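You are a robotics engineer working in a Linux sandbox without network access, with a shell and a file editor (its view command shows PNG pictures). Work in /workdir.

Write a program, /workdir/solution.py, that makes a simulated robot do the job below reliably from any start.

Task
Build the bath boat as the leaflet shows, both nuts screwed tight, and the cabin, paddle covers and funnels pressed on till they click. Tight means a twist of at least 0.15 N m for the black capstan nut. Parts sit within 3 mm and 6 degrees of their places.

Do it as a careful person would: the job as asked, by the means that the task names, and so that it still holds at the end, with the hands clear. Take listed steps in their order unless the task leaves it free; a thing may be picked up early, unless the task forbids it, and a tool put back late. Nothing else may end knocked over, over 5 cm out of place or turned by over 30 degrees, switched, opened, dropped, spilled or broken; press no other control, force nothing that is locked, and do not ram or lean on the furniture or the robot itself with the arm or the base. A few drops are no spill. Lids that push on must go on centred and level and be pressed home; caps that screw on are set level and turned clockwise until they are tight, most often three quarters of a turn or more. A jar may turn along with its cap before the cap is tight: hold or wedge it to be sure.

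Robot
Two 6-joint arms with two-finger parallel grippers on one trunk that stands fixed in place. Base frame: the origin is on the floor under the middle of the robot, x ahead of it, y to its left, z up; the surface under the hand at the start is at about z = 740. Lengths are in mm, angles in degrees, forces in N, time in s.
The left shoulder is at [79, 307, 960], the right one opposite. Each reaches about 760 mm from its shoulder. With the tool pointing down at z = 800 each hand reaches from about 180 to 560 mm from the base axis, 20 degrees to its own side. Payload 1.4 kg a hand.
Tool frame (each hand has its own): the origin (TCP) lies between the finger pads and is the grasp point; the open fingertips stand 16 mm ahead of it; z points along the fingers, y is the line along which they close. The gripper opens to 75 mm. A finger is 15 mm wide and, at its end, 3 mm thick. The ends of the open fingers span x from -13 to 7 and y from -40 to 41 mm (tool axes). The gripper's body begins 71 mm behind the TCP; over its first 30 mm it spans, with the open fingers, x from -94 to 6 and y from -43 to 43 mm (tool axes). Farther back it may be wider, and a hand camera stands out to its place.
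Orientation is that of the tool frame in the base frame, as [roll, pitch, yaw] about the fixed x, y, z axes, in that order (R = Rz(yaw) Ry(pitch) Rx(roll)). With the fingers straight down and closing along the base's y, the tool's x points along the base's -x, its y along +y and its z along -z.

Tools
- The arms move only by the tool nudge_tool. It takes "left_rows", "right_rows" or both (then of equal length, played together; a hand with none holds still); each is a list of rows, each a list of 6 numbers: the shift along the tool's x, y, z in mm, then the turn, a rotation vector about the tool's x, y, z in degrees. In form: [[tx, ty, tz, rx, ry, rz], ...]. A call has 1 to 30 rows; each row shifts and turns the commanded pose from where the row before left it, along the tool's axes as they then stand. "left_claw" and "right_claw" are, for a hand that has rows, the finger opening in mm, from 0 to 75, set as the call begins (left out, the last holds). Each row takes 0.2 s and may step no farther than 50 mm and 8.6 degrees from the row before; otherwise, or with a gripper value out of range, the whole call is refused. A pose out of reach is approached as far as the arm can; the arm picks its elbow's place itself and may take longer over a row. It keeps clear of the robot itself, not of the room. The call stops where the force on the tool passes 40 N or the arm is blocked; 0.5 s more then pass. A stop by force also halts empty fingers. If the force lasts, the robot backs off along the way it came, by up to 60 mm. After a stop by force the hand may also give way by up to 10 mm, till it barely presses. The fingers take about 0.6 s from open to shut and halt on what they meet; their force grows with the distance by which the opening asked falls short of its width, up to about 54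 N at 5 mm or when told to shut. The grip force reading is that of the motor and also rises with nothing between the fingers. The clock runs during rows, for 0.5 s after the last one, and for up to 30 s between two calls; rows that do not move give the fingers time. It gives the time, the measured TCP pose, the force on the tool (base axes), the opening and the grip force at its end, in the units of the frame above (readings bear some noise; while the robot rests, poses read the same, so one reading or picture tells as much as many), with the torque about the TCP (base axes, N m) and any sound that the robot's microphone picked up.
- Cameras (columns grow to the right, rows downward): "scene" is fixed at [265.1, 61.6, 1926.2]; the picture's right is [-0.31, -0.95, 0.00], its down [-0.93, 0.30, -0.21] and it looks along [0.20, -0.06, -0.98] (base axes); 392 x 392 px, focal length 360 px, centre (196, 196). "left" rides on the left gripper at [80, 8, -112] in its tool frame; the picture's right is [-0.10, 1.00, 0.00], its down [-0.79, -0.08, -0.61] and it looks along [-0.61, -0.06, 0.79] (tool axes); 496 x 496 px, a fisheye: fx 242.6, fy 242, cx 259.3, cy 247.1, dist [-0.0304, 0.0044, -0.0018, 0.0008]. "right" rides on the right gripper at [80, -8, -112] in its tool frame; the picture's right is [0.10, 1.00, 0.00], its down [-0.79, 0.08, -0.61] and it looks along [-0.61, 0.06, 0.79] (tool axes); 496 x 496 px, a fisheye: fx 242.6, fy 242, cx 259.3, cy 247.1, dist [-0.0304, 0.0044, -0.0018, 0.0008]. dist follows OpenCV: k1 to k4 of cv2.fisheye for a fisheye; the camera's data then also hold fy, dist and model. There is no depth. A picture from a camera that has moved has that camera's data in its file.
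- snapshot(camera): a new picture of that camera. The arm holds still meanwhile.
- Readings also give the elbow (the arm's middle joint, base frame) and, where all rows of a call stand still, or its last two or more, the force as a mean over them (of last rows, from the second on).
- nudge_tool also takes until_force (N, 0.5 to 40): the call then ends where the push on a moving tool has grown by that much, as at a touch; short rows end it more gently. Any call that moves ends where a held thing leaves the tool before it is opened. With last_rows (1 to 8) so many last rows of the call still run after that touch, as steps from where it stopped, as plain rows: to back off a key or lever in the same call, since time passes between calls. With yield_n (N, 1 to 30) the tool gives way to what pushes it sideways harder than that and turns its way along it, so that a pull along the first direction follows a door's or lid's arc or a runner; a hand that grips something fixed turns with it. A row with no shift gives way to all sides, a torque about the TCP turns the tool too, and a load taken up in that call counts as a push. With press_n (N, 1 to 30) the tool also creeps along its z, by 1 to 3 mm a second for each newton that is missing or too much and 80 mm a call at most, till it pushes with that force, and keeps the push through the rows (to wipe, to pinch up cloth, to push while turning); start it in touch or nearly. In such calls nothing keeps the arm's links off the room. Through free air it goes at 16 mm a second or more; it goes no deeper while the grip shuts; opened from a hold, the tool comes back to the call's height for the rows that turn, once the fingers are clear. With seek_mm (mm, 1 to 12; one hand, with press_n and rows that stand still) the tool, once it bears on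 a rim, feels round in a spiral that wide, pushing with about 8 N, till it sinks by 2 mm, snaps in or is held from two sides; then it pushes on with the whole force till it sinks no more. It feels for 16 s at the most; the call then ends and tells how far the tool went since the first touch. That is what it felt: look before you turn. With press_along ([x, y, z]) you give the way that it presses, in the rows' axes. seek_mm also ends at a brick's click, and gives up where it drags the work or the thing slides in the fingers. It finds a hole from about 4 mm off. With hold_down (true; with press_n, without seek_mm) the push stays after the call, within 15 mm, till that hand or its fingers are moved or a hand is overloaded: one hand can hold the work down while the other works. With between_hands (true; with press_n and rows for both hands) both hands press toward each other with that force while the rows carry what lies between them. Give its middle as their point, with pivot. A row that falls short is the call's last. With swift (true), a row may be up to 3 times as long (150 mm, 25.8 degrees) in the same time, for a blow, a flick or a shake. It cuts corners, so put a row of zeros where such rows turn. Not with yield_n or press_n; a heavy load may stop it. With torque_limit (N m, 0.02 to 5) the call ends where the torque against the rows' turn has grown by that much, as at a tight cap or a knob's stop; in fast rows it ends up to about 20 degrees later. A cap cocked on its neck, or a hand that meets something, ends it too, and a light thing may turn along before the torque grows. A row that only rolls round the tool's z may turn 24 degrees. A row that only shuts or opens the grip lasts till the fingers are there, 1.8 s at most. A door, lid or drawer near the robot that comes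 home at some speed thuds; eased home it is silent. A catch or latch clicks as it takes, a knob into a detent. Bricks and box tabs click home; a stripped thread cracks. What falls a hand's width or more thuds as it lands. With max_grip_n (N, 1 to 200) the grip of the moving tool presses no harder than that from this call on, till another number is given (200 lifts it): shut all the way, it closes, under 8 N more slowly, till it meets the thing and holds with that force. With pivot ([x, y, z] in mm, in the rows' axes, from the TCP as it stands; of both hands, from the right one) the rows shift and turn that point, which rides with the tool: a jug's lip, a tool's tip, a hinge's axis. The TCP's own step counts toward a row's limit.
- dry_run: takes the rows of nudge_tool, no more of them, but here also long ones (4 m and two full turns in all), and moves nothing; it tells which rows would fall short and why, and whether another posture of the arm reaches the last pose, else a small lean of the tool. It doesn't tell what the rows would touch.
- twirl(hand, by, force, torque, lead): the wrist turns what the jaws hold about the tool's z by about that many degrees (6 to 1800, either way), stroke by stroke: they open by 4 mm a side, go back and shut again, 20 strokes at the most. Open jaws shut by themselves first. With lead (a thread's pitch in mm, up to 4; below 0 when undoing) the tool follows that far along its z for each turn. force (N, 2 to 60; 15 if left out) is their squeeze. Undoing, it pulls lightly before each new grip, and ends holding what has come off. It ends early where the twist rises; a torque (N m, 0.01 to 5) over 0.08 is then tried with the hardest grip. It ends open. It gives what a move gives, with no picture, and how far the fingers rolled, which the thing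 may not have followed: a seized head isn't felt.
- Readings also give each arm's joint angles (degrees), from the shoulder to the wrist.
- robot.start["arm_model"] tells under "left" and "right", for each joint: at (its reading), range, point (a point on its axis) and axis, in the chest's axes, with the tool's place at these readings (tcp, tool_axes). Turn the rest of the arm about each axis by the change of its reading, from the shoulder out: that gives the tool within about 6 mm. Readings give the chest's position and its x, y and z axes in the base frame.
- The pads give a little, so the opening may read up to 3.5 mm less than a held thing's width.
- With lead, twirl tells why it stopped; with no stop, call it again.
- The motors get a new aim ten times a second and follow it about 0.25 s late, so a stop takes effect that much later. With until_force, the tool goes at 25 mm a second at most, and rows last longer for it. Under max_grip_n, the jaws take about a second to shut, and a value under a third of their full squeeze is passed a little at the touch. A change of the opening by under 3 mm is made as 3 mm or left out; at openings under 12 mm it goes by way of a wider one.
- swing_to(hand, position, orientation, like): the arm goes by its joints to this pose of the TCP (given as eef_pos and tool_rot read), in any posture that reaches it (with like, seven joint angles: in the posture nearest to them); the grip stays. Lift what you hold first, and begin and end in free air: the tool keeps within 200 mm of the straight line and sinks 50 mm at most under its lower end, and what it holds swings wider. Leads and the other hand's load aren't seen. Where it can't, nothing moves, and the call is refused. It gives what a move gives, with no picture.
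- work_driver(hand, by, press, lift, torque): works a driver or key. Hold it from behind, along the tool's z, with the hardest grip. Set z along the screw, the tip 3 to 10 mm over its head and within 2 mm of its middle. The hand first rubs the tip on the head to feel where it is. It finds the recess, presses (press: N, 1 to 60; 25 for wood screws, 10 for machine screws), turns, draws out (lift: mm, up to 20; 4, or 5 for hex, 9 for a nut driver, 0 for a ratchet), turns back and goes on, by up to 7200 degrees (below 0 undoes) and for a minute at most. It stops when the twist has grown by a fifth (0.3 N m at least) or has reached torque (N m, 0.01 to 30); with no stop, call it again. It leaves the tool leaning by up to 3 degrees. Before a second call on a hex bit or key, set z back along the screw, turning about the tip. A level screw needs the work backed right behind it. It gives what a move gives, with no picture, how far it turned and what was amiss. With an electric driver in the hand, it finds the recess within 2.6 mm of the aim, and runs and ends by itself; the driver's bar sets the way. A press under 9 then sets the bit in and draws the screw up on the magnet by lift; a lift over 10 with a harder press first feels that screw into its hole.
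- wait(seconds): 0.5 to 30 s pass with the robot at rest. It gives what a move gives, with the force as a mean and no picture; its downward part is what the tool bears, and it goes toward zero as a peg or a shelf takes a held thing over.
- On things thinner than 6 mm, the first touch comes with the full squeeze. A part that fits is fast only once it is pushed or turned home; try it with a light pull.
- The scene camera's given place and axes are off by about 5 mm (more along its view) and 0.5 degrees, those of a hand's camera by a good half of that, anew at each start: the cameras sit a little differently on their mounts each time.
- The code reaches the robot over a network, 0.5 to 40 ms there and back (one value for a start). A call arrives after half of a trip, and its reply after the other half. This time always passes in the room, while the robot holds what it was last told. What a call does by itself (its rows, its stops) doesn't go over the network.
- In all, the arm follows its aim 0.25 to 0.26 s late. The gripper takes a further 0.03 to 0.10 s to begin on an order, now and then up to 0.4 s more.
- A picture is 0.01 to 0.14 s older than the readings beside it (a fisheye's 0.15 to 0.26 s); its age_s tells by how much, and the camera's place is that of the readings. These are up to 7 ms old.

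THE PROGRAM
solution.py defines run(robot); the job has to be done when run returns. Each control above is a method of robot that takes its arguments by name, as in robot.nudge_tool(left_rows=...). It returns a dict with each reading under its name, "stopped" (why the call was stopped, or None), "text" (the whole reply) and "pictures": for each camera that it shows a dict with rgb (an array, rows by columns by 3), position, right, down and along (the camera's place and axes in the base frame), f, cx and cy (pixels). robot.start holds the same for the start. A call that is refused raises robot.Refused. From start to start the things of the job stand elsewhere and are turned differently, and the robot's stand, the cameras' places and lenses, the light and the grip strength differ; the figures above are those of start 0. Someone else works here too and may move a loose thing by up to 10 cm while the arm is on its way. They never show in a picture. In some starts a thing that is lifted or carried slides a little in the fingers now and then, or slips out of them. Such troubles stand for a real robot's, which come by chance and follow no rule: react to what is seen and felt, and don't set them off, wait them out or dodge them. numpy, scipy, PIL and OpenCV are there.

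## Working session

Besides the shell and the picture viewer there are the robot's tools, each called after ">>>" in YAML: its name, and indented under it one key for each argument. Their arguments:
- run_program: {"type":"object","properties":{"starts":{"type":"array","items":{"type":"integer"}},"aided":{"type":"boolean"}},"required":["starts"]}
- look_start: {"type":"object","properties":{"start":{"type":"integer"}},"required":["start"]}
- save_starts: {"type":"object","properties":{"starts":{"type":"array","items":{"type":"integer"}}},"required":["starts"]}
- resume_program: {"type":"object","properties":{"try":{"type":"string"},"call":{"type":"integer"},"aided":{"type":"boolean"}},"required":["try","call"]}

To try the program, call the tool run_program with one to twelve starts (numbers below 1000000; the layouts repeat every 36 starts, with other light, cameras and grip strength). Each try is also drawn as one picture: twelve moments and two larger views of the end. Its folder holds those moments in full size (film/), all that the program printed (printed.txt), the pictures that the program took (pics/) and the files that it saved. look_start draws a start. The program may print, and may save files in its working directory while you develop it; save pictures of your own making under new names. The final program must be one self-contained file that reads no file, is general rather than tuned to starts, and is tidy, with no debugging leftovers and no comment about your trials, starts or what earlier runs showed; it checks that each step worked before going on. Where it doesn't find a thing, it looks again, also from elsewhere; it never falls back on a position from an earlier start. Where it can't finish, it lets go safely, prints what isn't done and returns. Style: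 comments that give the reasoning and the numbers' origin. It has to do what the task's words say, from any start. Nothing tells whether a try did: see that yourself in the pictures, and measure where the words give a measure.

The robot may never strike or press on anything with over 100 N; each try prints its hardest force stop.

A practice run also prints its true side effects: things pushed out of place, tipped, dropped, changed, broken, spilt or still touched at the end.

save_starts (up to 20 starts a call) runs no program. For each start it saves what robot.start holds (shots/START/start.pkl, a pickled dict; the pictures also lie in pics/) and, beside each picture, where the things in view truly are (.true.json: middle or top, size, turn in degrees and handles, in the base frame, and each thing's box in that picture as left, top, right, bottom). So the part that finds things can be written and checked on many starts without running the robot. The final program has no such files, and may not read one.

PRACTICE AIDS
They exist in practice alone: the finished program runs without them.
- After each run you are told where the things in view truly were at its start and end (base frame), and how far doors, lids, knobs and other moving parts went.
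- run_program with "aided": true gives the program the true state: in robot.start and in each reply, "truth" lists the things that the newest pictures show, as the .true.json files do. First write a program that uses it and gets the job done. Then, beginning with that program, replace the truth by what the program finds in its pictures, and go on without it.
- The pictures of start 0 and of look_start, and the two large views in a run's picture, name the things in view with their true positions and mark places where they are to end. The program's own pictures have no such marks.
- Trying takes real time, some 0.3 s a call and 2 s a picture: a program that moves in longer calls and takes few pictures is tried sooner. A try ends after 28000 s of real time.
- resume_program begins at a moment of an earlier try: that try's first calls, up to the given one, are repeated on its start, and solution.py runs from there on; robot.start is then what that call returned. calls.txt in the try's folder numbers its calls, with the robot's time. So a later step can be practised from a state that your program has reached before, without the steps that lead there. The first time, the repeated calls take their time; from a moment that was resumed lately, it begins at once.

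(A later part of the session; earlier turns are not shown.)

```bash
cd /workdir && ls && wc -l src/*.py && cat dev/build.py && cat dev/tail_steps.py && cat dev/last && df -h . | tail -1 && ls runs | tail -20
```

```text
dev
looks.pkl
pics
runs
shots
solution.py
src
start0
tmp
   274 src/a_geometry.py
   211 src/b_parts.py
   268 src/c_vision.py
   280 src/d_arm.py
   184 src/e_world.py
   176 src/f_search.py
   174 src/g_motion.py
   251 src/h_plan.py
   339 src/i_hands.py
   277 src/j_job.py
  2434 total
# concatenates src/*.py into solution.py; with an argument appends dev/<arg>.py as a development tail
import glob,re,sys
parts=[]
for f in sorted(glob.glob('/workdir/src/[a-z]_*.py')):
    parts.append(re.sub(r'^from [a-z]_\w+ import \*\n','',open(f).read(),flags=re.M).strip('\n'))
text='\n\n\n'.join(parts)+'\n'
if len(sys.argv)==1: text=re.sub(r'^.*# dbg\n','',text,flags=re.M)
else:
    text="import os\nos.environ['OMP_NUM_THREADS']=os.environ['OPENBLAS_NUM_THREADS']='1'\n"+text+"\n\nimport sys\nsys.path.insert(0,'/workdir/dev')\nfrom harness import *\n"+open(f'/workdir/dev/{sys.argv[1]}.py').read()
open('/workdir/solution.py','w').write(text)
exec(open('/workdir/dev/spy.py').read())
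class TooLong(BaseException): pass
def _guard(*a,**k):
    if REC[0].n>1300 or len(FAILED)>1: raise TooLong()
_wrap(World,'look',_guard)
def attempt(job,s):
    if job.part[s.base] not in job.boat: print('  SKIPPED');return
    try: job.persist(job.mount,s);report(job,s)
    except Setback as e:
        print('  FAILED',s.part,e);FAILED.append(s.part)
        job.hands.regroup()
        for a in job.world.arms:
            if a.held: job.persist(job.fetch,a.held,None)
FAILED=[]
def steps_of(job):
    return [('survey',lambda:(job.survey(),job.take_stock())),('moor',lambda:job.persist(job.moor))]+[(s.part,lambda s=s:attempt(job,s)) for s in SLOTS]+[('end',lambda:job.persist(job.withdraw))]
def run(robot): drive(robot,steps_of,int(open('/workdir/dev/last').read()));print('failed',FAILED)
99
/dev/vda        252G  5.1G   77G   7% /
025_start1
025_start2
025_start3
025_start5
025_start7
026_start0
026_start1
026_start2
026_start3
026_start5
026_start7
027_start0
028_start1
028_start10
028_start2
028_start3
028_start4
028_start6
028_start7
028_start8
```

```bash
cd /workdir && cat src/a_geometry.py src/b_parts.py
```

```text
from contextlib import suppress
from itertools import product
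from types import SimpleNamespace

import cv2
import numpy as np
from scipy.linalg import eigh
from scipy.spatial import cKDTree
from scipy.spatial.transform import Rotation

# ------------------------------------------------------------------ geometry
# Poses are 4 x 4 matrices in mm. A twist is (shift in mm, rotation vector in degrees).

RAD = np.pi / 180
UP = np.array([0.0, 0.0, 1.0])


def unit(v):
    v = np.asarray(v, float)
    return v / (np.linalg.norm(v, axis=-1, keepdims=True) + 1e-12)


def rot(vector):
    return cv2.Rodrigues(np.asarray(vector, float) * RAD)[0]


def about(axis, angle):
    """Rotation matrices about axis 0, 1 or 2 for any array of angles."""
    R = np.zeros(np.shape(angle) + (3, 3))
    i, j = (axis + 1) % 3, (axis + 2) % 3
    R[..., axis, axis] = 1
    R[..., i, i] = R[..., j, j] = np.cos(np.multiply(angle, RAD))
    R[..., j, i] = np.sin(np.multiply(angle, RAD))
    R[..., i, j] = -R[..., j, i]
    return R


def rotvec(R):
    return Rotation.from_matrix(R[:3, :3]).as_rotvec(degrees=True)


def frame(R=None, p=(0, 0, 0)):
    R = np.eye(3) if R is None else R[..., :3, :3]
    T = np.zeros(np.broadcast_shapes(R.shape[:-2], np.shape(p)[:-1]) + (4, 4))
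    T[..., :3, :3], T[..., :3, 3], T[..., 3, 3] = R, p, 1
    return T


def shift(x=0.0, y=0.0, z=0.0):
    return frame(None, (x, y, z))


def turn(x=0.0, y=0.0, z=0.0):
    return frame(rot((x, y, z)))


def inv(T):
    return frame(T[:3, :3].T, -T[:3, :3].T @ T[:3, 3])


def apply(T, points):
    """Points moved by a pose, or by each of a stack of poses."""
    return np.asarray(points, float) @ np.swapaxes(T[..., :3, :3], -1, -2) + (T[:3, 3] if T.ndim == 2 else T[:, None, :3, 3])


def twisted(T, twist):
    """T, shifted and turned about its own origin along the outer frame's axes."""
    return frame(rot(twist[3:]) @ T[:3, :3], T[:3, 3] + twist[:3])


def twist_to(A, B):
    return np.r_[B[:3, 3] - A[:3, 3], rotvec(B[:3, :3] @ A[:3, :3].T)]


def lever(offset):
    """Maps a body's twist about one point to its twist about the point that lies offset from it."""
    G = np.eye(6)
    G[:3, 3:] = np.cross(np.eye(3), offset).T * RAD
    return G


def both(R):
    """Turns both halves of a twist into other axes."""
    return np.kron(np.eye(2), R[:3, :3])


def raised(T, height):
    return shift(z=height) @ T


def heading(v):
    return np.degrees(np.arctan2(v[1], v[0]))


def wrap(angle):
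    return (angle + 180) % 360 - 180


def angle_between(a, b):
    return np.degrees(np.arccos(np.clip(unit(a) @ unit(b), -1, 1)))


def cross(a, b):
    return np.stack([a[..., 1] * b[..., 2] - a[..., 2] * b[..., 1], a[..., 2] * b[..., 0] - a[..., 0] * b[..., 2],
                     a[..., 0] * b[..., 1] - a[..., 1] * b[..., 0]], -1)


# -------------------------------------------------------------------- shapes

(TABLE, BLUE, BROWN, ORANGE, YELLOW, TEAL, GREEN, RED, PURPLE, WHITE, CREAM, STEEL, BLACK, WOOD, PANE,
 STRIPED, HAND, GLARE, SHADED) = range(19)
PALE = (WHITE, CREAM, STEEL)
UNKNOWN = -1


class Shape:
    """A union of convex solids. A hole cuts the solids that were added before it.

    Besides the solids (for ray casting) it holds points along its sharp edges and
    along the axes of its round parts, from which the outline in a picture follows.
    """

    def __init__(self, spacing=1.0):
        self.spacing = spacing
        self.solids, self.edges, self.tubes, self.corners = [], [], [], []

    def _along(self, a, b):
        n = max(1, int(round(np.linalg.norm(b - a) / self.spacing)))
        return np.c_[a + np.outer((np.arange(n) + 0.5) / n, b - a), np.tile(unit(b - a), (n, 1))]

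    def loft(self, low, high, colour, T=np.eye(4)):
        """The convex solid between two polygons with matching corners."""
        low, high = apply(T, low), apply(T, high)
        middle = np.r_[low, high].mean(0)
        n = len(low)
        faces = [low[:3], high[:3]] + [(low[i - 1], low[i], (high[i - 1] + high[i]) / 2) for i in range(n)]
        planes = []
        for a, b, c in faces:
            normal = unit(np.cross(b - a, c - a))
            normal = normal * np.sign(normal @ (a - middle))
            planes.append(np.r_[normal, normal @ a])
        self.solids.append((np.array(planes), None, colour))
        for i in range(n):
            self.edges += [self._along(low[i - 1], low[i]), self._along(high[i - 1], high[i]),
                           self._along(low[i], high[i])]
        if colour is not None:
            self.corners += [low, high]
        return self

    def prism(self, outline, z0, z1, colour, T=np.eye(4)):
        return self.loft([(x, y, z0) for x, y in outline], [(x, y, z1) for x, y in outline], colour, T)

    def box(self, x0, x1, y0, y1, z0, z1, colour, T=np.eye(4)):
        return self.prism([(x0, y0), (x1, y0), (x1, y1), (x0, y1)], z0, z1, colour, T)

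    def cylinder(self, x, y, radius, z0, z1, colour, T=np.eye(4), outlined=True):
        a, b = apply(T, [(x, y, z0), (x, y, z1)])
        axis = unit(b - a)
        self.solids.append((np.array([np.r_[axis, axis @ b], np.r_[-axis, -axis @ a]]), np.r_[a, axis, radius], colour))
        n = max(12, int(round(2 * np.pi * radius / self.spacing)))
        phi = (np.arange(n) + 0.5) * 2 * np.pi / n
        out = np.c_[np.cos(phi), np.sin(phi), 0 * phi] @ T[:3, :3].T
        if outlined:
            self.edges += [np.c_[end + radius * out, np.cross(axis, out)] for end in (a, b)]
        if colour is not None:
            self.corners += [end + radius * out[::max(1, n // 12)] for end in (a, b)]
            if outlined:
                line = self._along(a, b)
                self.tubes.append(np.c_[line, np.full(len(line), radius)])
        return self

    def torus(self, radius, thickness, z, colour):
        for angle in range(0, 360, 20):
            self.cylinder(radius, 0, thickness - 0.15, -2.6, 2.6, colour, shift(z=z) @ turn(z=angle) @ turn(x=90), False)
        phi = np.linspace(0, 2 * np.pi, 90, endpoint=False)
        self.tubes.append(np.c_[radius * np.cos(phi), radius * np.sin(phi), 0 * phi + z,
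                                -np.sin(phi), np.cos(phi), 0 * phi, 0 * phi + thickness])
        return self

    def finish(self, prune=True):
        self.planes = np.vstack([s[0] for s in self.solids])
        self.first = np.cumsum([0] + [len(s[0]) for s in self.solids[:-1]])
        self.round = [i for i, s in enumerate(self.solids) if s[1] is not None]
        self.axes = np.array([self.solids[i][1] for i in self.round]).reshape(-1, 7)
        self.colours = np.array([UNKNOWN if s[2] is None else s[2] for s in self.solids])
        self.holes = np.flatnonzero(self.colours == UNKNOWN)
        self.corners = np.vstack(self.corners)
        self.low, self.high = self.corners.min(0), self.corners.max(0)
        self.middle = (self.low + self.high) / 2
        self.radius = np.linalg.norm(self.corners - self.middle, axis=1).max()
        self.tubes = np.vstack(self.tubes) if self.tubes else np.zeros((0, 7))
        self.edges = np.vstack(self.edges) if self.edges else np.zeros((0, 6))
        # Probe round each edge: it is real unless the material there is absent, solid or flat.
        tangent = self.edges[:, 3:]
        u = unit(cross(tangent, np.array([[0.31, 0.53, 0.79]])))
        v = cross(tangent, u)
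        ring = np.array([self.material(self.edges[:, :3] + 0.2 * (np.cos(a) * u + np.sin(a) * v))
                         for a in np.arange(16) * np.pi / 8])
        filled = (ring != UNKNOWN).sum(0)
        painted = (np.where(ring == UNKNOWN, 99, ring).min(0) != ring.max(0)) & (filled > 0)
        real = (filled > 0) & (filled < 16) & ((filled != 8) | painted)
        self.concave = (filled > 8) & ~painted
        if prune:
            self.edges, self.concave = self.edges[real], self.concave[real]
        self.real = real
        points = np.vstack([self.corners, self.edges[:, :3], self.tubes[:, :3]])
        self.skeleton = points[np.unique(np.rint(points / 12), axis=0, return_index=True)[1]]   # a point in each 12 mm cube
        return self

    def material(self, points):
        """The colour at each point, UNKNOWN outside."""
        inside = np.maximum.reduceat(points @ self.planes[:, :3].T - self.planes[:, 3], self.first, axis=1) < 0
        for i, (*a, radius) in zip(self.round, self.axes):
            inside[:, i] &= np.linalg.norm(cross(points - a[:3], np.array([a[3:]])), axis=1) < radius
        last = inside.shape[1] - 1 - np.argmax(inside[:, ::-1], axis=1)
        return np.where(inside.any(1), self.colours[last], UNKNOWN)

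    def cast(self, origin, rays, up):
        """Distance to the first surface along each unit ray, and the colour there."""
        slope = rays @ self.planes[:, :3].T
        slope[np.abs(slope) < 1e-9] = 1e-9
        t = (self.planes[:, 3] - self.planes[:, :3] @ origin) / slope
        near = np.maximum.reduceat(np.where(slope < 0, t, 0), self.first, axis=1)
        far = np.minimum.reduceat(np.where(slope > 0, t, np.inf), self.first, axis=1)
        if self.round:
            axis = self.axes[:, 3:6]
            offset = origin - self.axes[:, :3]
            offset = offset - axis * (offset * axis).sum(1, keepdims=True)
            a, b = 1 - (rays @ axis.T) ** 2 + 1e-9, rays @ offset.T
            disc = b * b - a * ((offset ** 2).sum(1) - self.axes[:, 6] ** 2)
            root = np.sqrt(np.maximum(disc, 0))
            near[:, self.round] = np.maximum(near[:, self.round], (-b - root) / a)
            far[:, self.round] = np.where(disc > 0, np.minimum(far[:, self.round], (-b + root) / a), -1)
        hit = near.copy()
        for h in list(self.holes) * (2 if len(self.holes) > 1 else 1):
            part = hit[:, :h]
            np.copyto(part, far[:, h:h + 1], where=(part >= near[:, h:h + 1] - 1e-6) & (part < far[:, h:h + 1]))
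        hit[hit >= far] = np.inf
        hit[:, self.holes] = np.inf
        which = hit.argmin(1)
        distance = hit[np.arange(len(rays)), which]
        # Pale paint shows only where it faces up; elsewhere it takes its colour from the table, and steel can't
        # be told from what is around it. Any face seen at under 11 degrees mirrors something.
        face, colour = t == distance[:, None], self.colours[which]
        lit = (face & (np.sign(slope) * (self.planes[:, :3] @ up) < -0.5)).any(1)
        colour = np.select([(colour == STEEL) & ~lit, (face & (np.abs(slope) < 0.19)).any(1), np.isin(colour, PALE) & ~lit],
                           [UNKNOWN, GLARE, SHADED], colour)
        return distance, np.where(np.isfinite(distance), colour, UNKNOWN)

    def outline(self, eye, stride=1):
        """Candidate edge points and tangents as seen from eye: sharp edges and the limbs of round parts."""
        centre, tangent, radius = self.tubes[::stride, :3], self.tubes[::stride, 3:6], self.tubes[::stride, 6:]
        to_eye = eye - centre
        to_eye = to_eye - tangent * (to_eye * tangent).sum(1, keepdims=True)
        lean = np.minimum(radius / (np.linalg.norm(to_eye, axis=1, keepdims=True) + 1e-9), 1)
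        to_eye = unit(to_eye)
        side = cross(tangent, to_eye) * np.sqrt(1 - lean ** 2)
        limbs = [centre + radius * (lean * to_eye + sign * side) for sign in (1, -1)]
        return (np.vstack([self.edges[::stride, :3]] + limbs), np.vstack([self.edges[::stride, 3:], tangent, tangent]),
                np.r_[self.concave[::stride], np.zeros(2 * len(centre), bool)])


def cast_scene(bodies, rays, up=UP):
    """Ray casting from the camera's origin into bodies, a list of (shape, pose in the camera's frame)."""
    distance, colour, owner = np.full(len(rays), np.inf), np.full(len(rays), UNKNOWN), np.full(len(rays), -1)
    for k, (shape, T) in enumerate(bodies):
        middle = apply(T, shape.middle)
        close = np.flatnonzero(middle @ middle - np.maximum(rays @ middle, 0) ** 2 < (shape.radius + 1) ** 2)
        if len(close):
            d, c = shape.cast(-T[:3, :3].T @ T[:3, 3], rays[close] @ T[:3, :3], up @ T[:3, :3])
            nearer = d < distance[close]
            i = close[nearer]
            distance[i], colour[i], owner[i] = d[nearer], c[nearer], k
    return distance, colour, owner
from a_geometry import *

# --------------------------------------------------------------------- parts
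# All dimensions were measured in close-up pictures. Each part has its origin in the middle of
# its underside (the wheels: on their axle), with x towards the bow and z up as in the finished boat.

PLAN = [(-150, 37), (85, 37), (115, 28), (137.4, 13.8), (150, 0), (137.4, -13.8), (115, -28), (85, -37), (-150, -37)]
INSIDE = [(-146, 33), (84.4, 33), (113.3, 24.3), (134.8, 10.7), (144.6, 0), (134.8, -10.7), (113.3, -24.3), (84.4, -33),
          (-146, -33)]
RIM, DECK, CABIN, ROOF = 39.7, 5.8, 34.0, 5.0   # heights
POSTS, PEGS = (-86.0, 74.0), (-30.0, -2.0)      # x of the hull's threaded posts and of the cabin's pegs
SOCKET = (84.2, 25.0)                           # where the mast stands on the wooden holder

# A finger's sections: z, x of its back and of its front, thickness.
FINGER = ((16, -5.9, 6.3, 2.7), (-11, -25.9, 6.6, 7.3), (-45.8, -46, 6.7, 21.5), (-57, -65, 9.5, 22.4))


def hull_shape():
    s = Shape(1.5).prism(PLAN, 0, RIM, BLUE).box(-184, -150, -6.6, 6.6, 26, RIM, BLUE).prism(INSIDE, 3.8, RIM, None)
    s.box(-178.3, -153.7, -2.7, 2.7, 26, RIM, None)
    s.box(-13.8, -6.2, 33, 37, 27.7, RIM, None).box(-13.8, -6.2, -37, -33, 27.7, RIM, None)
    s.box(2.7, 59.3, -12.3, 12.3, 3.8, 9.8, BLUE).box(5.2, 56.8, -9.8, 9.8, 3.8, 9.8, None)
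    for x in POSTS:
        s.cylinder(x, 0, 6.9, 3.8, 38.9, BLUE).cylinder(x, 0, 3.8, 38.9, 60, BLUE)
    return s.finish()


def deck_shape():
    s = Shape(1.5).prism(PLAN, 0, DECK, BROWN).box(-48.4, 36.4, -15, 15, DECK, 17.6, BROWN)
    s.cylinder(-127, 0, 5.4, DECK, 20.7, BROWN)
    s.cylinder(112, 0, 7.4, DECK, 19.6, BROWN).cylinder(112, 0, 4.1, DECK, 19.6, None)
    for x, y, post in ((-25, 29.5, POSTS[0]), (5, 29.5, POSTS[1])):
        s.cylinder(x, y, 2.9, DECK, 14.2, BROWN).cylinder(x, -y, 2.9, DECK, 14.2, BROWN).cylinder(post, 0, 4.6, 0, DECK, None)
    return s.finish()


def rudder_shape():
    return Shape().box(-11.5, 11.5, -1.4, 1.4, 0, 35.1, YELLOW).box(-13.5, 13.5, -6.4, 6.4, 35.1, 47, YELLOW).finish()


def wheels_shape():
    s = Shape().cylinder(0, 0, 3, -39, 39, ORANGE, turn(x=90)).cylinder(0, 0, 6.7, -13.8, 13.8, ORANGE, turn(x=90))
    for side in (90, -90):   # the paddles may stand at any angle, so the space they sweep has no set colour
        s.cylinder(0, 0, 23.5, 42.3, 54, GLARE, turn(x=side), False).cylinder(0, 0, 24, 39, 42.3, ORANGE, turn(x=side))
    return s.finish()


def bar_shape():
    return Shape().box(-24.6, 24.6, -8.6, 8.6, 0, 19.5, STEEL).finish()


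def nut_shape():
    return Shape().cylinder(0, 0, 13, 0, 19, BLACK).cylinder(0, 0, 4, 0, 19, None).finish()


def cabin_shape():
    s = Shape().box(-47, 47, -19.5, 19.5, 0, CABIN, WHITE).box(-43.7, 43.7, -16.2, 16.2, 0, CABIN - 3, None)
    for x in PEGS:
        s.cylinder(x, 0, 3.8, CABIN, 53, WHITE)
    for x in range(-34, 35, 17):
        for side in (90, -90):
            s.cylinder(0, 0, 3.7, 19.5, 19.8, PANE, shift(x, 0, 23) @ turn(x=side))
    return s.finish()


def cover_shape(colour):
    arch = [(-31, 0), (-25.7, 11), (-11.9, 18.1), (11.9, 18.1), (25.7, 11), (31, 0)]
    return Shape().box(-28, 28, 3.6, 18.3, 0, 16.5, colour).prism(arch, 18.25, -3.6, colour, turn(x=90)).finish()


def roof_shape():
    s = Shape().box(-53, 53, -24, 24, 0, ROOF, TEAL).box(21.9, 42.1, -10.1, 10.1, ROOF, 15.7, TEAL)
    for x in PEGS:
        s.cylinder(x - 1, 0, 4.6, 0, ROOF, None)
    return s.finish()


def funnel_shape():
    return Shape().cylinder(0, 0, 10.5, 0, 32.3, YELLOW).cylinder(0, 0, 10.5, 32.3, 42, BLACK).cylinder(0, 0, 4.3, 0, 42, None).finish()


def wheelhouse_shape():
    s = Shape().box(-14, 14, -14, 14, 0, 25.5, CREAM).box(-15.5, 15.5, -15.5, 15.5, 25.5, 28, CREAM)
    for angle in range(0, 360, 90):
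        s.box(14, 14.3, -9, 9, 12.2, 21.1, PANE, turn(z=angle))
    return s.finish()


def ring_shape():
    return Shape().torus(12.4, 5.1, 5.1, STRIPED).finish()


def mast_shape():
    s = Shape().cylinder(0, 0, 3.5, 0, 72, WHITE).cylinder(0, 0, 8, 45.7, 57, PURPLE)
    return s.cylinder(0, 0, 4.5, 72, 79, YELLOW, outlined=False).finish()


def holder_shape():
    """The wooden stand of the wheels and the mast, with its origin on the table under the wheels."""
    s = Shape(1.5).box(-38, 113, -41, 41, 0, 8, WOOD).box(68, 98, -26, -15, 8, 26, WOOD)
    for y in (-25, 25):
        s.box(-10, 10, y - 3, y + 3, 8, 40, WOOD).box(-4, 4, y - 3, y + 3, 31, 40, None)
    return s.cylinder(*SOCKET, 7.3, 8, 22, WOOD).cylinder(*SOCKET, 4.1, 8, 22, None).finish()


def hand_shapes(opening):
    """The fingers, and the gripper's body as far as it hides things from the camera."""
    fingers = Shape(1.5)
    for side in (1, -1):
        rings = [[(x, side * (opening / 2 + y), z) for x, y in ((back, 0), (front, 0), (front, thick), (back, thick))]
                 for z, back, front, thick in FINGER]
        for low, high in zip(rings, rings[1:]):
            fingers.loft(low, high, HAND)
    return fingers.finish()


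HAND_BODY = Shape(20).box(-94, 9, -62, 62, -240, -54, HAND).finish()
HAND_CAMERA = Shape(20).box(9, 105, -30, 30, -150, -92, HAND).finish()


def resting(shape, R):
    """The pose in which a shape, turned by R, lies on the plane z = 0 with its middle over the origin."""
    middle = apply(R, shape.middle)
    return shift(-middle[0], -middle[1], -apply(R, shape.corners)[:, 2].min()) @ R


class Thing:
    """A body with a pose: in the base frame, or in the tool's frame while an arm holds it.

    colours: those that give it away in a picture. rests: the ways it can be laid down.
    folds: how often it looks the same in a turn about its own z (0: round). perch: its height on the holder.
    pinches: where the fingers can take it, as (middle, the axis they close along, width, how poor a hold that is).
    """

    def __init__(self, name, shape, colours=(), pinches=(), rests=(turn(),), folds=1, perch=0.0):
        self.name, self.shape, self.colours, self.pinches, self.folds = name, shape, colours, pinches, folds
        self.rests = [resting(shape, R) for R in rests]
        self.perches = [raised(resting(shape, turn()), perch)] * bool(perch)
        self.stands = self.perches or self.rests   # how it is looked for
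        self.symmetries = np.array([turn(z=angle) for angle in np.arange(0, 360, 360 / (folds or 36))])
        if name == 'wheels':
            self.symmetries = np.array([turn(y=angle) @ S for angle in range(0, 360, 15) for S in self.symmetries])
        side = np.sort(shape.high - shape.low)
        self.least = 0.04 * side[1] * side[2] if name in ('mast', 'life ring') else 0.15 * side[0] * side[2]
        self.T, self.holder, self.states, self.lost = None, None, None, False

    def pose(self):
        return self.holder.pose() @ self.T if self.holder else self.T

    def middle(self):
        return apply(self.pose(), self.shape.middle)


def kit():
    X, Y, Z = 0, 1, 2
    on_side = (turn(), turn(x=90), turn(x=-90))
    nut = nut_shape(), [BLACK], [((0, 0, 13), X, 26, 0)]
    funnel = funnel_shape(), [YELLOW], [((0, 0, 31), X, 21.2, 0), ((0, 0, 21), Z, 42, 1)], on_side[:2]
    # High up, where a cover's arch is narrower than its block; the farther outboard, the more room beside the cabin.
    cover = [((0, y, 15.5), X, 56, cost) for y, cost in ((9, 0), (6, 0.15), (3, 0.5))] + [((0, 0, 11), Y, 36.5, 0.3)]
    return [
        Thing('hull', hull_shape(), [BLUE], [((x, y, 30), Y, 4, 0) for x in (-26, 6) for y in (-35, 35)]),
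        Thing('deck', deck_shape(), [BROWN],
              [((-8, 0, 14), Y, 30, 0)] + [((-10, y, 12.8), X, 35.8, 2) for y in (-29.5, 29.5)]),
        Thing('wheels', wheels_shape(), [ORANGE], [((0, 0, 0), X, 12.8, 0)], folds=2, perch=10),
        Thing('rudder', rudder_shape(), [YELLOW], [((0, 1.7, 42.7), X, 27, 0)], [turn(x=82)], 2),
        Thing('cabin', cabin_shape(), [WHITE], [((0, 0, 28), Y, 39, 0), ((-16, 0, 47), X, 35.6, 1)]
              + [((15, y, CABIN / 2), Z, CABIN, 1) for y in (-14, 14)], on_side),
        Thing('green cover', cover_shape(GREEN), [GREEN], cover),
        Thing('red cover', cover_shape(RED), [RED], cover),
        Thing('roof', roof_shape(), [TEAL], [((31.6, 0, 12), axis, 20.2, 0) for axis in (X, Y)]),
        Thing('first nut', *nut, folds=0),
        Thing('second nut', *nut, folds=0),
        Thing('first funnel', *funnel, folds=0),
        Thing('second funnel', *funnel, folds=0),
        Thing('life ring', ring_shape(), [RED], [((0, 0, 5.1), X, 35, 0)], folds=0),
        Thing('mast', mast_shape(), [PURPLE], [((0, 0, 51.3), X, 16, 0)], [turn(x=85)], 0, perch=8),
        Thing('ballast bar', bar_shape(), [STEEL], [((0, 0, 15), Y, 17.6, 0), ((0, 0, 15), X, 50, 0.5)], folds=2),
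        Thing('wheelhouse', wheelhouse_shape(), [CREAM], [((0, 0, 25), X, 31, 0)], folds=4),
        Thing('holder', holder_shape())]


class Slot:
    """Where a part belongs: its pose on the part below, and how far it slides down to get there.

    A part that clicks has a spot to press on, right over what it clicks onto.
    """

    def __init__(self, part, base, T, depth, spot=None):
        self.part, self.base, self.T, self.depth, self.spot = part, base, T, depth, spot
        self.screws = 'nut' in part
        self.rest = 7.5 if self.screws else 2 if spot else 0   # the last of the way, which takes turning or pressing


# The leaflet's steps, in its order.
SLOTS = (
    Slot('rudder', 'hull', shift(-166, 0, RIM - 34.6), 34.6),
    Slot('wheels', 'hull', shift(-10, 0, 30.8), 33),
    Slot('ballast bar', 'hull', shift(31, 0, 3.8), 6),
    Slot('deck', 'hull', shift(z=RIM), 20.3),
    Slot('first nut', 'hull', shift(POSTS[0], 0, RIM + DECK), 14.5),
    Slot('second nut', 'hull', shift(POSTS[1], 0, RIM + DECK), 14.5),
    Slot('cabin', 'deck', shift(-6, 0, DECK), 12, (11, 0, CABIN)),
    Slot('green cover', 'deck', shift(-10, -40.4, DECK), 8.7, (0, 10, 16.5)),
    Slot('red cover', 'deck', shift(-10, 40.4, DECK) @ turn(z=180), 8.7, (0, 10, 16.5)),
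    Slot('roof', 'cabin', shift(1, 0, CABIN), 19),
    Slot('first funnel', 'cabin', shift(PEGS[0], 0, CABIN + ROOF), 14, (0, 0, 42)),
    Slot('second funnel', 'cabin', shift(PEGS[1], 0, CABIN + ROOF), 14, (0, 0, 42)),
    Slot('wheelhouse', 'roof', shift(32, 0, ROOF), 11),
    Slot('life ring', 'deck', shift(-127, 0, DECK), 13),
    Slot('mast', 'deck', shift(112, 0, DECK), 14))
```

```bash
cd /workdir && cat src/c_vision.py
```

```text
from a_geometry import *

# -------------------------------------------------------------------- vision

TABLE_Z = 740.0
TABLE_RGB = np.array([170.0, 150.0, 123.0])   # pictures are scaled so that the table has this colour

# Chroma is red - green and blue - green, both over the brightness. Sheen and shade move a paint along
# a line in it. Per colour: that line's two ends, the spread about it, and the range of brightness (table: 1).
PAINT = {
    TABLE: ((0.11, -0.15), (0.25, -0.31), 0.025, (0.45, 1.08)), BLUE: ((-0.08, 0.2), (-0.55, 0.85), 0.09, (0.1, 1.1)),
    BROWN: ((0.46, -0.37), (0.7, -0.5), 0.05, (0.15, 1.1)), ORANGE: ((0.7, -0.52), (1.1, -0.7), 0.07, (0.25, 1.2)),
    YELLOW: ((0.22, -0.62), (0.42, -0.95), 0.1, (0.3, 1.5)), TEAL: ((-0.35, -0.18), (-0.9, -0.18), 0.07, (0.15, 1.1)),
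    GREEN: ((-0.22, -0.42), (-0.72, -0.8), 0.09, (0.15, 1.3)), RED: ((0.7, -0.17), (1.45, -0.15), 0.08, (0.15, 1.2)),
    PURPLE: ((0.3, 0.25), (0.65, 0.95), 0.12, (0.15, 1.1)), WHITE: ((0.03, -0.08), (0.1, -0.13), 0.035, (1.12, 4)),
    CREAM: ((0.03, -0.12), (0.17, -0.3), 0.035, (1.2, 4)), STEEL: ((-0.02, -0.03), (0.08, -0.1), 0.025, (0.85, 4)),
    BLACK: ((0.05, -0.06), (0.2, -0.24), 0.04, (0.0, 0.43)), WOOD: ((0.33, -0.33), (0.48, -0.42), 0.04, (0.25, 1.2)),
    PANE: ((-0.05, -0.02), (-0.4, 0.25), 0.06, (0.1, 0.75)), HAND: ((0.07, -0.08), (0.23, -0.26), 0.04, (0.0, 0.48)),
    SHADED: ((0.02, -0.06), (0.25, -0.31), 0.04, (0.35, 4)),
}
NEUTRAL = PALE + (BLACK, HAND, STRIPED, SHADED)
TONE = np.zeros(SHADED + 2)   # 1: brighter than whatever borders on it, -1: darker
TONE[[WHITE, CREAM]], TONE[[BLACK, HAND, PANE]] = 1, -1


def chroma(rgb):
    light = rgb.mean(-1) + 3
    return (rgb[..., 0] - rgb[..., 1]) / light, (rgb[..., 2] - rgb[..., 1]) / light, light / TABLE_RGB.mean()


def likeness(features, colour, lenient=False):
    """0 to 1: how well pixels match a colour. Lenient, it lets deep shade pass, and sheen that halves the chroma."""
    if colour == GLARE:
        return np.full(features[0].shape, 0.8)
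    if colour == STRIPED:
        return np.maximum(likeness(features, RED, lenient), likeness((*features[:2], features[2] + 0.5), WHITE, lenient))
    u, v, light = features
    if colour == BLACK:   # it may gleam, and is a plain grey then
        light = np.where(u - v < 0.2, np.minimum(light, np.maximum(0.3, light - 0.55)), light)
    (u0, v0), (u1, v1), spread, (darkest, brightest) = PAINT[colour]
    grain = 0.006 / light   # dark pixels are grainier
    if lenient:
        u0, v0, spread, grain = (u0 + 0.06) / 2, (v0 - 0.06) / 2, 1.25 * spread, 2.5 * grain
        darkest, brightest = 0.3 * darkest, 1.4 * brightest
    u, v, du, dv = u - u0, v - v0, u1 - u0, v1 - v0
    along = np.clip((u * du + v * dv) / (du * du + dv * dv), 0, 1)
    off = ((u - along * du) ** 2 + (v - along * dv) ** 2) / (spread + grain) ** 2
    off = off + (np.maximum(np.maximum(darkest - light, light - brightest), 0) / 0.06) ** 2
    return 1 / (1 + off * off / 8)


class Picture:
    """One picture with its lens. self.T is the camera's pose (x right, y down, z ahead)."""

    def __init__(self, data, usual=TABLE_RGB):
        self.focal = np.array([data['f'], data['fy']], float)
        self.centre = np.array([data['cx'], data['cy']], float)
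        self.dist = np.array(data['dist'], float)
        axes = Rotation.from_matrix(np.c_[data['right'], data['down'], data['along']]).as_matrix()
        self.T = frame(axes, data['position'])
        self.raw = np.asarray(data['rgb'])
        self.size = self.raw.shape[0]
        self.table = self.table_colour(usual)
        gain = (TABLE_RGB / self.table).astype(np.float32)
        self.rgb = self.raw * gain
        self.rgb[(self.raw > 248).all(-1)] = 255 * gain.min()   # burnt out, so there is no cast to undo
        self.rgb /= self.lighting()[..., None]
        self.maps = {}

    def table_colour(self, usual):
        """The median colour where the middle of the table is in view: it undoes colour cast and exposure."""
        pixels = np.stack(np.meshgrid(*[np.arange(0, self.size, 5)] * 2), -1).reshape(-1, 2)
        x, y, _ = self.on_plane(pixels, TABLE_Z).T
        rgb = self.raw[pixels[:, 1], pixels[:, 0]].astype(float)
        u, v, light = chroma(rgb)
        table = (np.abs(x - 460) < 170) & (np.abs(y) < 450) & (np.hypot(u - 0.15, v + 0.2) < 0.15) & (light > 0.5)
        return np.median(rgb[table], axis=0) if table.sum() > 150 else usual

    def lighting(self):
        """How bright the table is round each pixel: this takes out the arm's soft shadow."""
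        u, v, light = chroma(cv2.resize(self.rgb, None, fx=0.25, fy=0.25, interpolation=cv2.INTER_AREA))
        weight, local = likeness((u, v, np.minimum(light, 1)), TABLE), 1.0
        for above in (1.5, 1.15, 1.12, 1.12):
            w = (weight * (light < above * local) * (light > 0.72 * local)).astype(np.float32)
            local = (cv2.GaussianBlur(w * light, (0, 0), 6) + 0.02) / (cv2.GaussianBlur(w, (0, 0), 6) + 0.02)
        return cv2.resize(local.astype(np.float32), (self.size, self.size))

    def on_plane(self, pixels, z):
        """Where the rays through these pixels meet a level plane; far off if they don't."""
        rays = self.rays(pixels) @ self.T[:3, :3].T
        return self.T[:3, 3] + rays * ((z - self.T[2, 3]) / np.minimum(rays[..., 2:], -0.02))

    def project(self, X):
        """Pixels of points given in the camera's frame."""
        r = np.hypot(X[..., 0], X[..., 1]) + 1e-9
        theta = np.arctan2(r, X[..., 2])
        t2, k = np.minimum(theta * theta, 2), self.dist
        return self.centre + self.focal * X[..., :2] * (theta * (1 + t2 * (k[0] + t2 * (k[1] + t2 * (k[2] + t2 * k[3])))) / r)[..., None]

    def rays(self, pixels):
        xy = (np.asarray(pixels, float) - self.centre) / self.focal
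        bent = np.linalg.norm(xy, axis=-1, keepdims=True) + 1e-9
        theta, k = bent, self.dist
        for _ in range(5):
            t2 = theta * theta
            theta = bent / (1 + t2 * (k[0] + t2 * (k[1] + t2 * (k[2] + t2 * k[3]))))
        return np.concatenate([xy * np.sin(theta) / bent, np.cos(theta)], -1)

    def shows(self, pixels, margin=5):
        inside = (pixels.min(-1) > margin) & (pixels.max(-1) < self.size - 1 - margin)
        return inside & (np.linalg.norm(pixels - self.centre, axis=-1) < 252 - margin)   # the fisheye's circle

    def sample(self, pixels, image=None):
        flat = pixels.reshape(len(pixels), -1, 2).astype(np.float32)
        image = self.rgb if image is None else image
        values = cv2.remap(image, flat, None, cv2.INTER_LINEAR, borderMode=cv2.BORDER_REPLICATE)
        return values.reshape(pixels.shape[:-1] + image.shape[2:])

    def likeness(self, colour):
        if colour not in self.maps:
            self.maps[colour] = (255 * likeness(chroma(cv2.GaussianBlur(self.rgb, (0, 0), 0.7)), colour)).astype(np.uint8)
        return self.maps[colour] / np.float32(255)


class Edges:
    """The edge points of a shape that a picture should show, with the colours on both sides."""

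    def __init__(self, picture, shape, T, others=(), spacing=1.5):
        scale = picture.focal[0] / max(np.linalg.norm(apply(T, shape.middle)), 90)
        stride = max(1, int(spacing / (scale * shape.spacing)))
        point, tangent, concave = shape.outline(-T[:3, :3].T @ T[:3, 3], stride)
        P = apply(T, point)
        keep = picture.shows(picture.project(P)) & (P[:, 2] > 5)
        bodies = [(shape, T)] + list(others)
        distance = np.linalg.norm(P, axis=1)
        keep[keep] = cast_scene(bodies, unit(P[keep]))[0] > distance[keep] - 0.7
        point, tangent, concave, P, distance = point[keep], tangent[keep], concave[keep], P[keep], distance[keep]
        pixel = picture.project(P)
        along = picture.project(P + 0.1 * tangent @ T[:3, :3].T) - pixel
        length = np.linalg.norm(along, axis=1) * 10 * shape.spacing * stride
        normal = unit(along)[:, ::-1] * [1, -1]
        probes = picture.rays(np.vstack([pixel + s * normal for s in (-0.25, 0.25, -1.8, 1.8)]))
        depth, colour, owner = (x.reshape(4, -1) for x in cast_scene(bodies, probes, picture.T[2, :3]))
        # Drop points that something nearer borders on, those that aren't on this shape's skin,
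        # and creases so close to a border that the picture can't show the two apart.
        keep = ~((owner > 0) & (depth < distance - 2)).any(0) & (owner[:2] == 0).any(0)
        keep &= (colour[0] != colour[1]) | ((colour[2] == colour[0]) & (colour[3] == colour[0]))
        keep &= (colour[0] == colour[1]) | (colour[2] != colour[3])
        solid = (colour != UNKNOWN) & (colour != GLARE) & (owner == 0)
        colour = colour[2:]
        keep &= solid[:2].any(0) & solid[2:].any(0)
        self.point, self.tangent, self.colour = point[keep], tangent[keep], colour[:, keep]
        self.border = (self.colour[0] != self.colour[1]) & (self.colour != GLARE).all(0)
        # A shaded pale face against the table hardly shows, and its own shadow is easily taken for it.
        self.border &= ~((self.colour == SHADED).any(0) & (self.colour == UNKNOWN).any(0))
        self.hued = self.border & ~np.isin(self.colour, NEUTRAL + (UNKNOWN, PANE)).all(0)
        self.weight = (np.minimum(length, 6) * np.where(concave, 0.25, 1))[keep] * np.where(self.border, 1, 0.6)
        self.place(picture, T)

    def place(self, picture, T):
        P, tangent = apply(T, self.point), self.tangent @ T[:3, :3].T
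        self.pixel = picture.project(P)
        self.normal = unit(picture.project(P + 0.1 * tangent) - self.pixel)[:, ::-1] * [1, -1]
        across = unit(cross(P, tangent))
        gain = 10 * ((picture.project(P + 0.1 * across) - self.pixel) * self.normal).sum(1, keepdims=True)
        self.jacobian = gain * np.c_[across, cross(P - T[:3, 3], across) * RAD]

    def search(self, picture, reach):
        """For each point, the offset (px) of the best edge along its normal and a 0 to 1 trust in it."""
        step = 0.5 if reach < 5 else 1.0
        lag = int(round(2 / step))
        s = np.arange(-int(reach / step) - lag, int(reach / step) + lag + 1) * step
        line = self.pixel[:, None] + s[:, None] * self.normal[:, None]
        aside = 0.7 * self.normal[:, None, ::-1] * [1, -1]
        profile = (picture.sample(line + aside) + picture.sample(line - aside)) / 2
        features = chroma(profile)
        like = np.zeros((2,) + profile.shape[:2])
        for colour in set(self.colour.ravel()) - {UNKNOWN}:
            rows = (self.colour == colour).any(0)
            sure, may = np.zeros_like(like)
            sure[rows], may[rows] = (likeness([f[rows] for f in features], SHADED if colour in PALE else colour, lenient)
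                                     for lenient in (False, True))
            for side in (0, 1):
                like[side] += may * (self.colour[side] == colour)[:, None]
                free = (self.colour[side] == UNKNOWN) & (self.colour[1 - side] == colour)
                like[side][free] = 1 - (0.5 if colour in NEUTRAL else 0.85) * sure[free]
        fits = (0.08 + like[0][:, :-2 * lag]) * (0.08 + like[1][:, 2 * lag:])
        tone = ((TONE[self.colour[1]] - TONE[self.colour[0]]) * ~self.hued)[:, None]
        fits *= np.where(tone * (features[2][:, 2 * lag:] - features[2][:, :-2 * lag]) < 0, 0.2, 1)
        if reach < 5:   # gloss may falsify any colour, so close by a sharp edge counts for something anyway
            fits = np.minimum(fits + 0.3, 1.1)
        # Shadow and shading scale a colour. The direction in colour space that best tells the two sides
        # apart (Fisher's) therefore discounts both, and a shadow beside an edge doesn't shift it.
        before, after = profile[:, :-2 * lag], profile[:, 2 * lag:]
        direction = after - before
        spread_a, spread_b = 0.1 * before, 0.1 * after
        noise = 5.0 ** 2
        aa, bb, ab = noise + (spread_a ** 2).sum(-1), noise + (spread_b ** 2).sum(-1), (spread_a * spread_b).sum(-1)
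        da, db, det = (direction * spread_a).sum(-1), (direction * spread_b).sum(-1), aa * bb - ab * ab
        direction = (direction - spread_a * ((bb * da - ab * db) / det)[..., None]
                     - spread_b * ((aa * db - ab * da) / det)[..., None]) / noise
        direction /= np.sqrt(np.maximum((direction * (after - before)).sum(-1), 1e-6))[..., None]
        half = max(1, lag // 2)
        slope = profile[:, 2 * half:] - profile[:, :-2 * half]
        n = fits.shape[1]
        left, mid, right = ((slope[:, lag - half + k:lag - half + k + n] * direction).sum(-1) for k in (-1, 0, 1))
        peak = (mid >= left) & (mid > right) & (mid > 0)
        strength = np.where(peak, mid ** 2 / (mid ** 2 + np.where(self.hued, 1.0, 0.2)[:, None]), 0) * fits
        s = s[lag:-lag]
        best = np.argmax(strength * np.exp(-0.5 * (s / (0.7 * reach)) ** 2), axis=1)
        rows = np.arange(len(best))
        left, mid, right = left[rows, best], mid[rows, best], right[rows, best]
        fraction = np.clip(0.5 * (right - left) / np.maximum(2 * mid - left - right, 1e-6), -0.5, 0.5)
        # Light bleeds into the dark side of an edge: by 0.4 px at full contrast, as parts of known size show.
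        before, after = before[rows, best].mean(1), after[rows, best].mean(1)
        return s[best] + step * fraction + 0.4 * (after - before) / (after + before + 1), np.minimum(strength[rows, best], 1)


class Fit:
    """A pose in the camera's frame and its information matrix.

    score is the share of the outline (length, in px) that matched; support is that share among
    the edges which fix the worst direction: long sides that match don't vouch for the ends.
    """

    def __init__(self, T, information=np.zeros((6, 6)), score=0.0, support=0.0, length=0.0):
        self.T, self.information, self.score, self.support, self.length = T, information, score, support, length
        self.merit = score + 0.5 * support if length > 25 else 0.0


def fit_pose(picture, shape, T, prior, others=(), reaches=(6, 4, 2.5, 2), anchor=None, spacing=1.5):
    """Pull a shape's outline onto the picture's edges. prior is the information that ties it to anchor."""
    anchor = T if anchor is None else anchor
    edges = None
    for k, reach in enumerate(reaches):
        if edges is None or k == len(reaches) - 1 or moved > 1.5:
            edges, moved = Edges(picture, shape, T, others, spacing if reach < 5 else max(spacing, 3)), 0
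        else:
            edges.place(picture, T)
        if len(edges.point) < 8:
            return Fit(T)
        offset, trust = edges.search(picture, reach)
        if reach > 5:   # from afar only borders between colours can be told apart
            trust = trust * edges.border
        J, step = edges.jacobian, np.zeros(6)
        for width in np.geomspace(0.6 * reach, max(0.45, 0.18 * reach), 6):
            # Edge errors are about 0.4 px and alike over some 8 px of outline.
            weight = edges.weight * trust / (1 + ((offset - J @ step) / width) ** 2) ** 1.5 / (8 * 0.4 ** 2)
            information = (J.T * weight) @ J
            step = np.linalg.solve(information + prior + 1e-6 * np.eye(6),
                                   J.T @ (weight * offset) + prior @ twist_to(T, anchor))
        moved += np.abs(J @ step).max()
        T = twisted(T, step)
    allowed = max(0.7, 0.5 * picture.focal[0] / np.linalg.norm(apply(T, shape.middle)))   # px; the shapes are good to 0.5 mm
    good = trust * np.exp(-0.5 * ((offset - J @ step) / allowed) ** 2)
    weight = edges.weight * np.where(edges.border, 1, 0.35)
    support = eigh((J.T * weight * good) @ J + 3 * prior, (J.T * weight) @ J + 3 * prior, eigvals_only=True)[0]
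    return Fit(T, information, weight @ good / weight.sum(), support, weight.sum())


def search_pose(picture, shape, T, covariance, others=()):
    """fit_pose, searching as widely as the covariance of the expected pose T calls for."""
    edges = Edges(picture, shape, T, others, 6)
    if len(edges.point) < 4:
        return Fit(T)
    reach = min(2.5 * np.sqrt(((edges.jacobian @ covariance) * edges.jacobian).sum(1).max()), 40)
    reaches = [r for r in (32, 20, 12, 7, 4.5) if r < 1.5 * reach] + [3, 2, 2]
    return fit_pose(picture, shape, T, np.linalg.inv(covariance), others, reaches)
```

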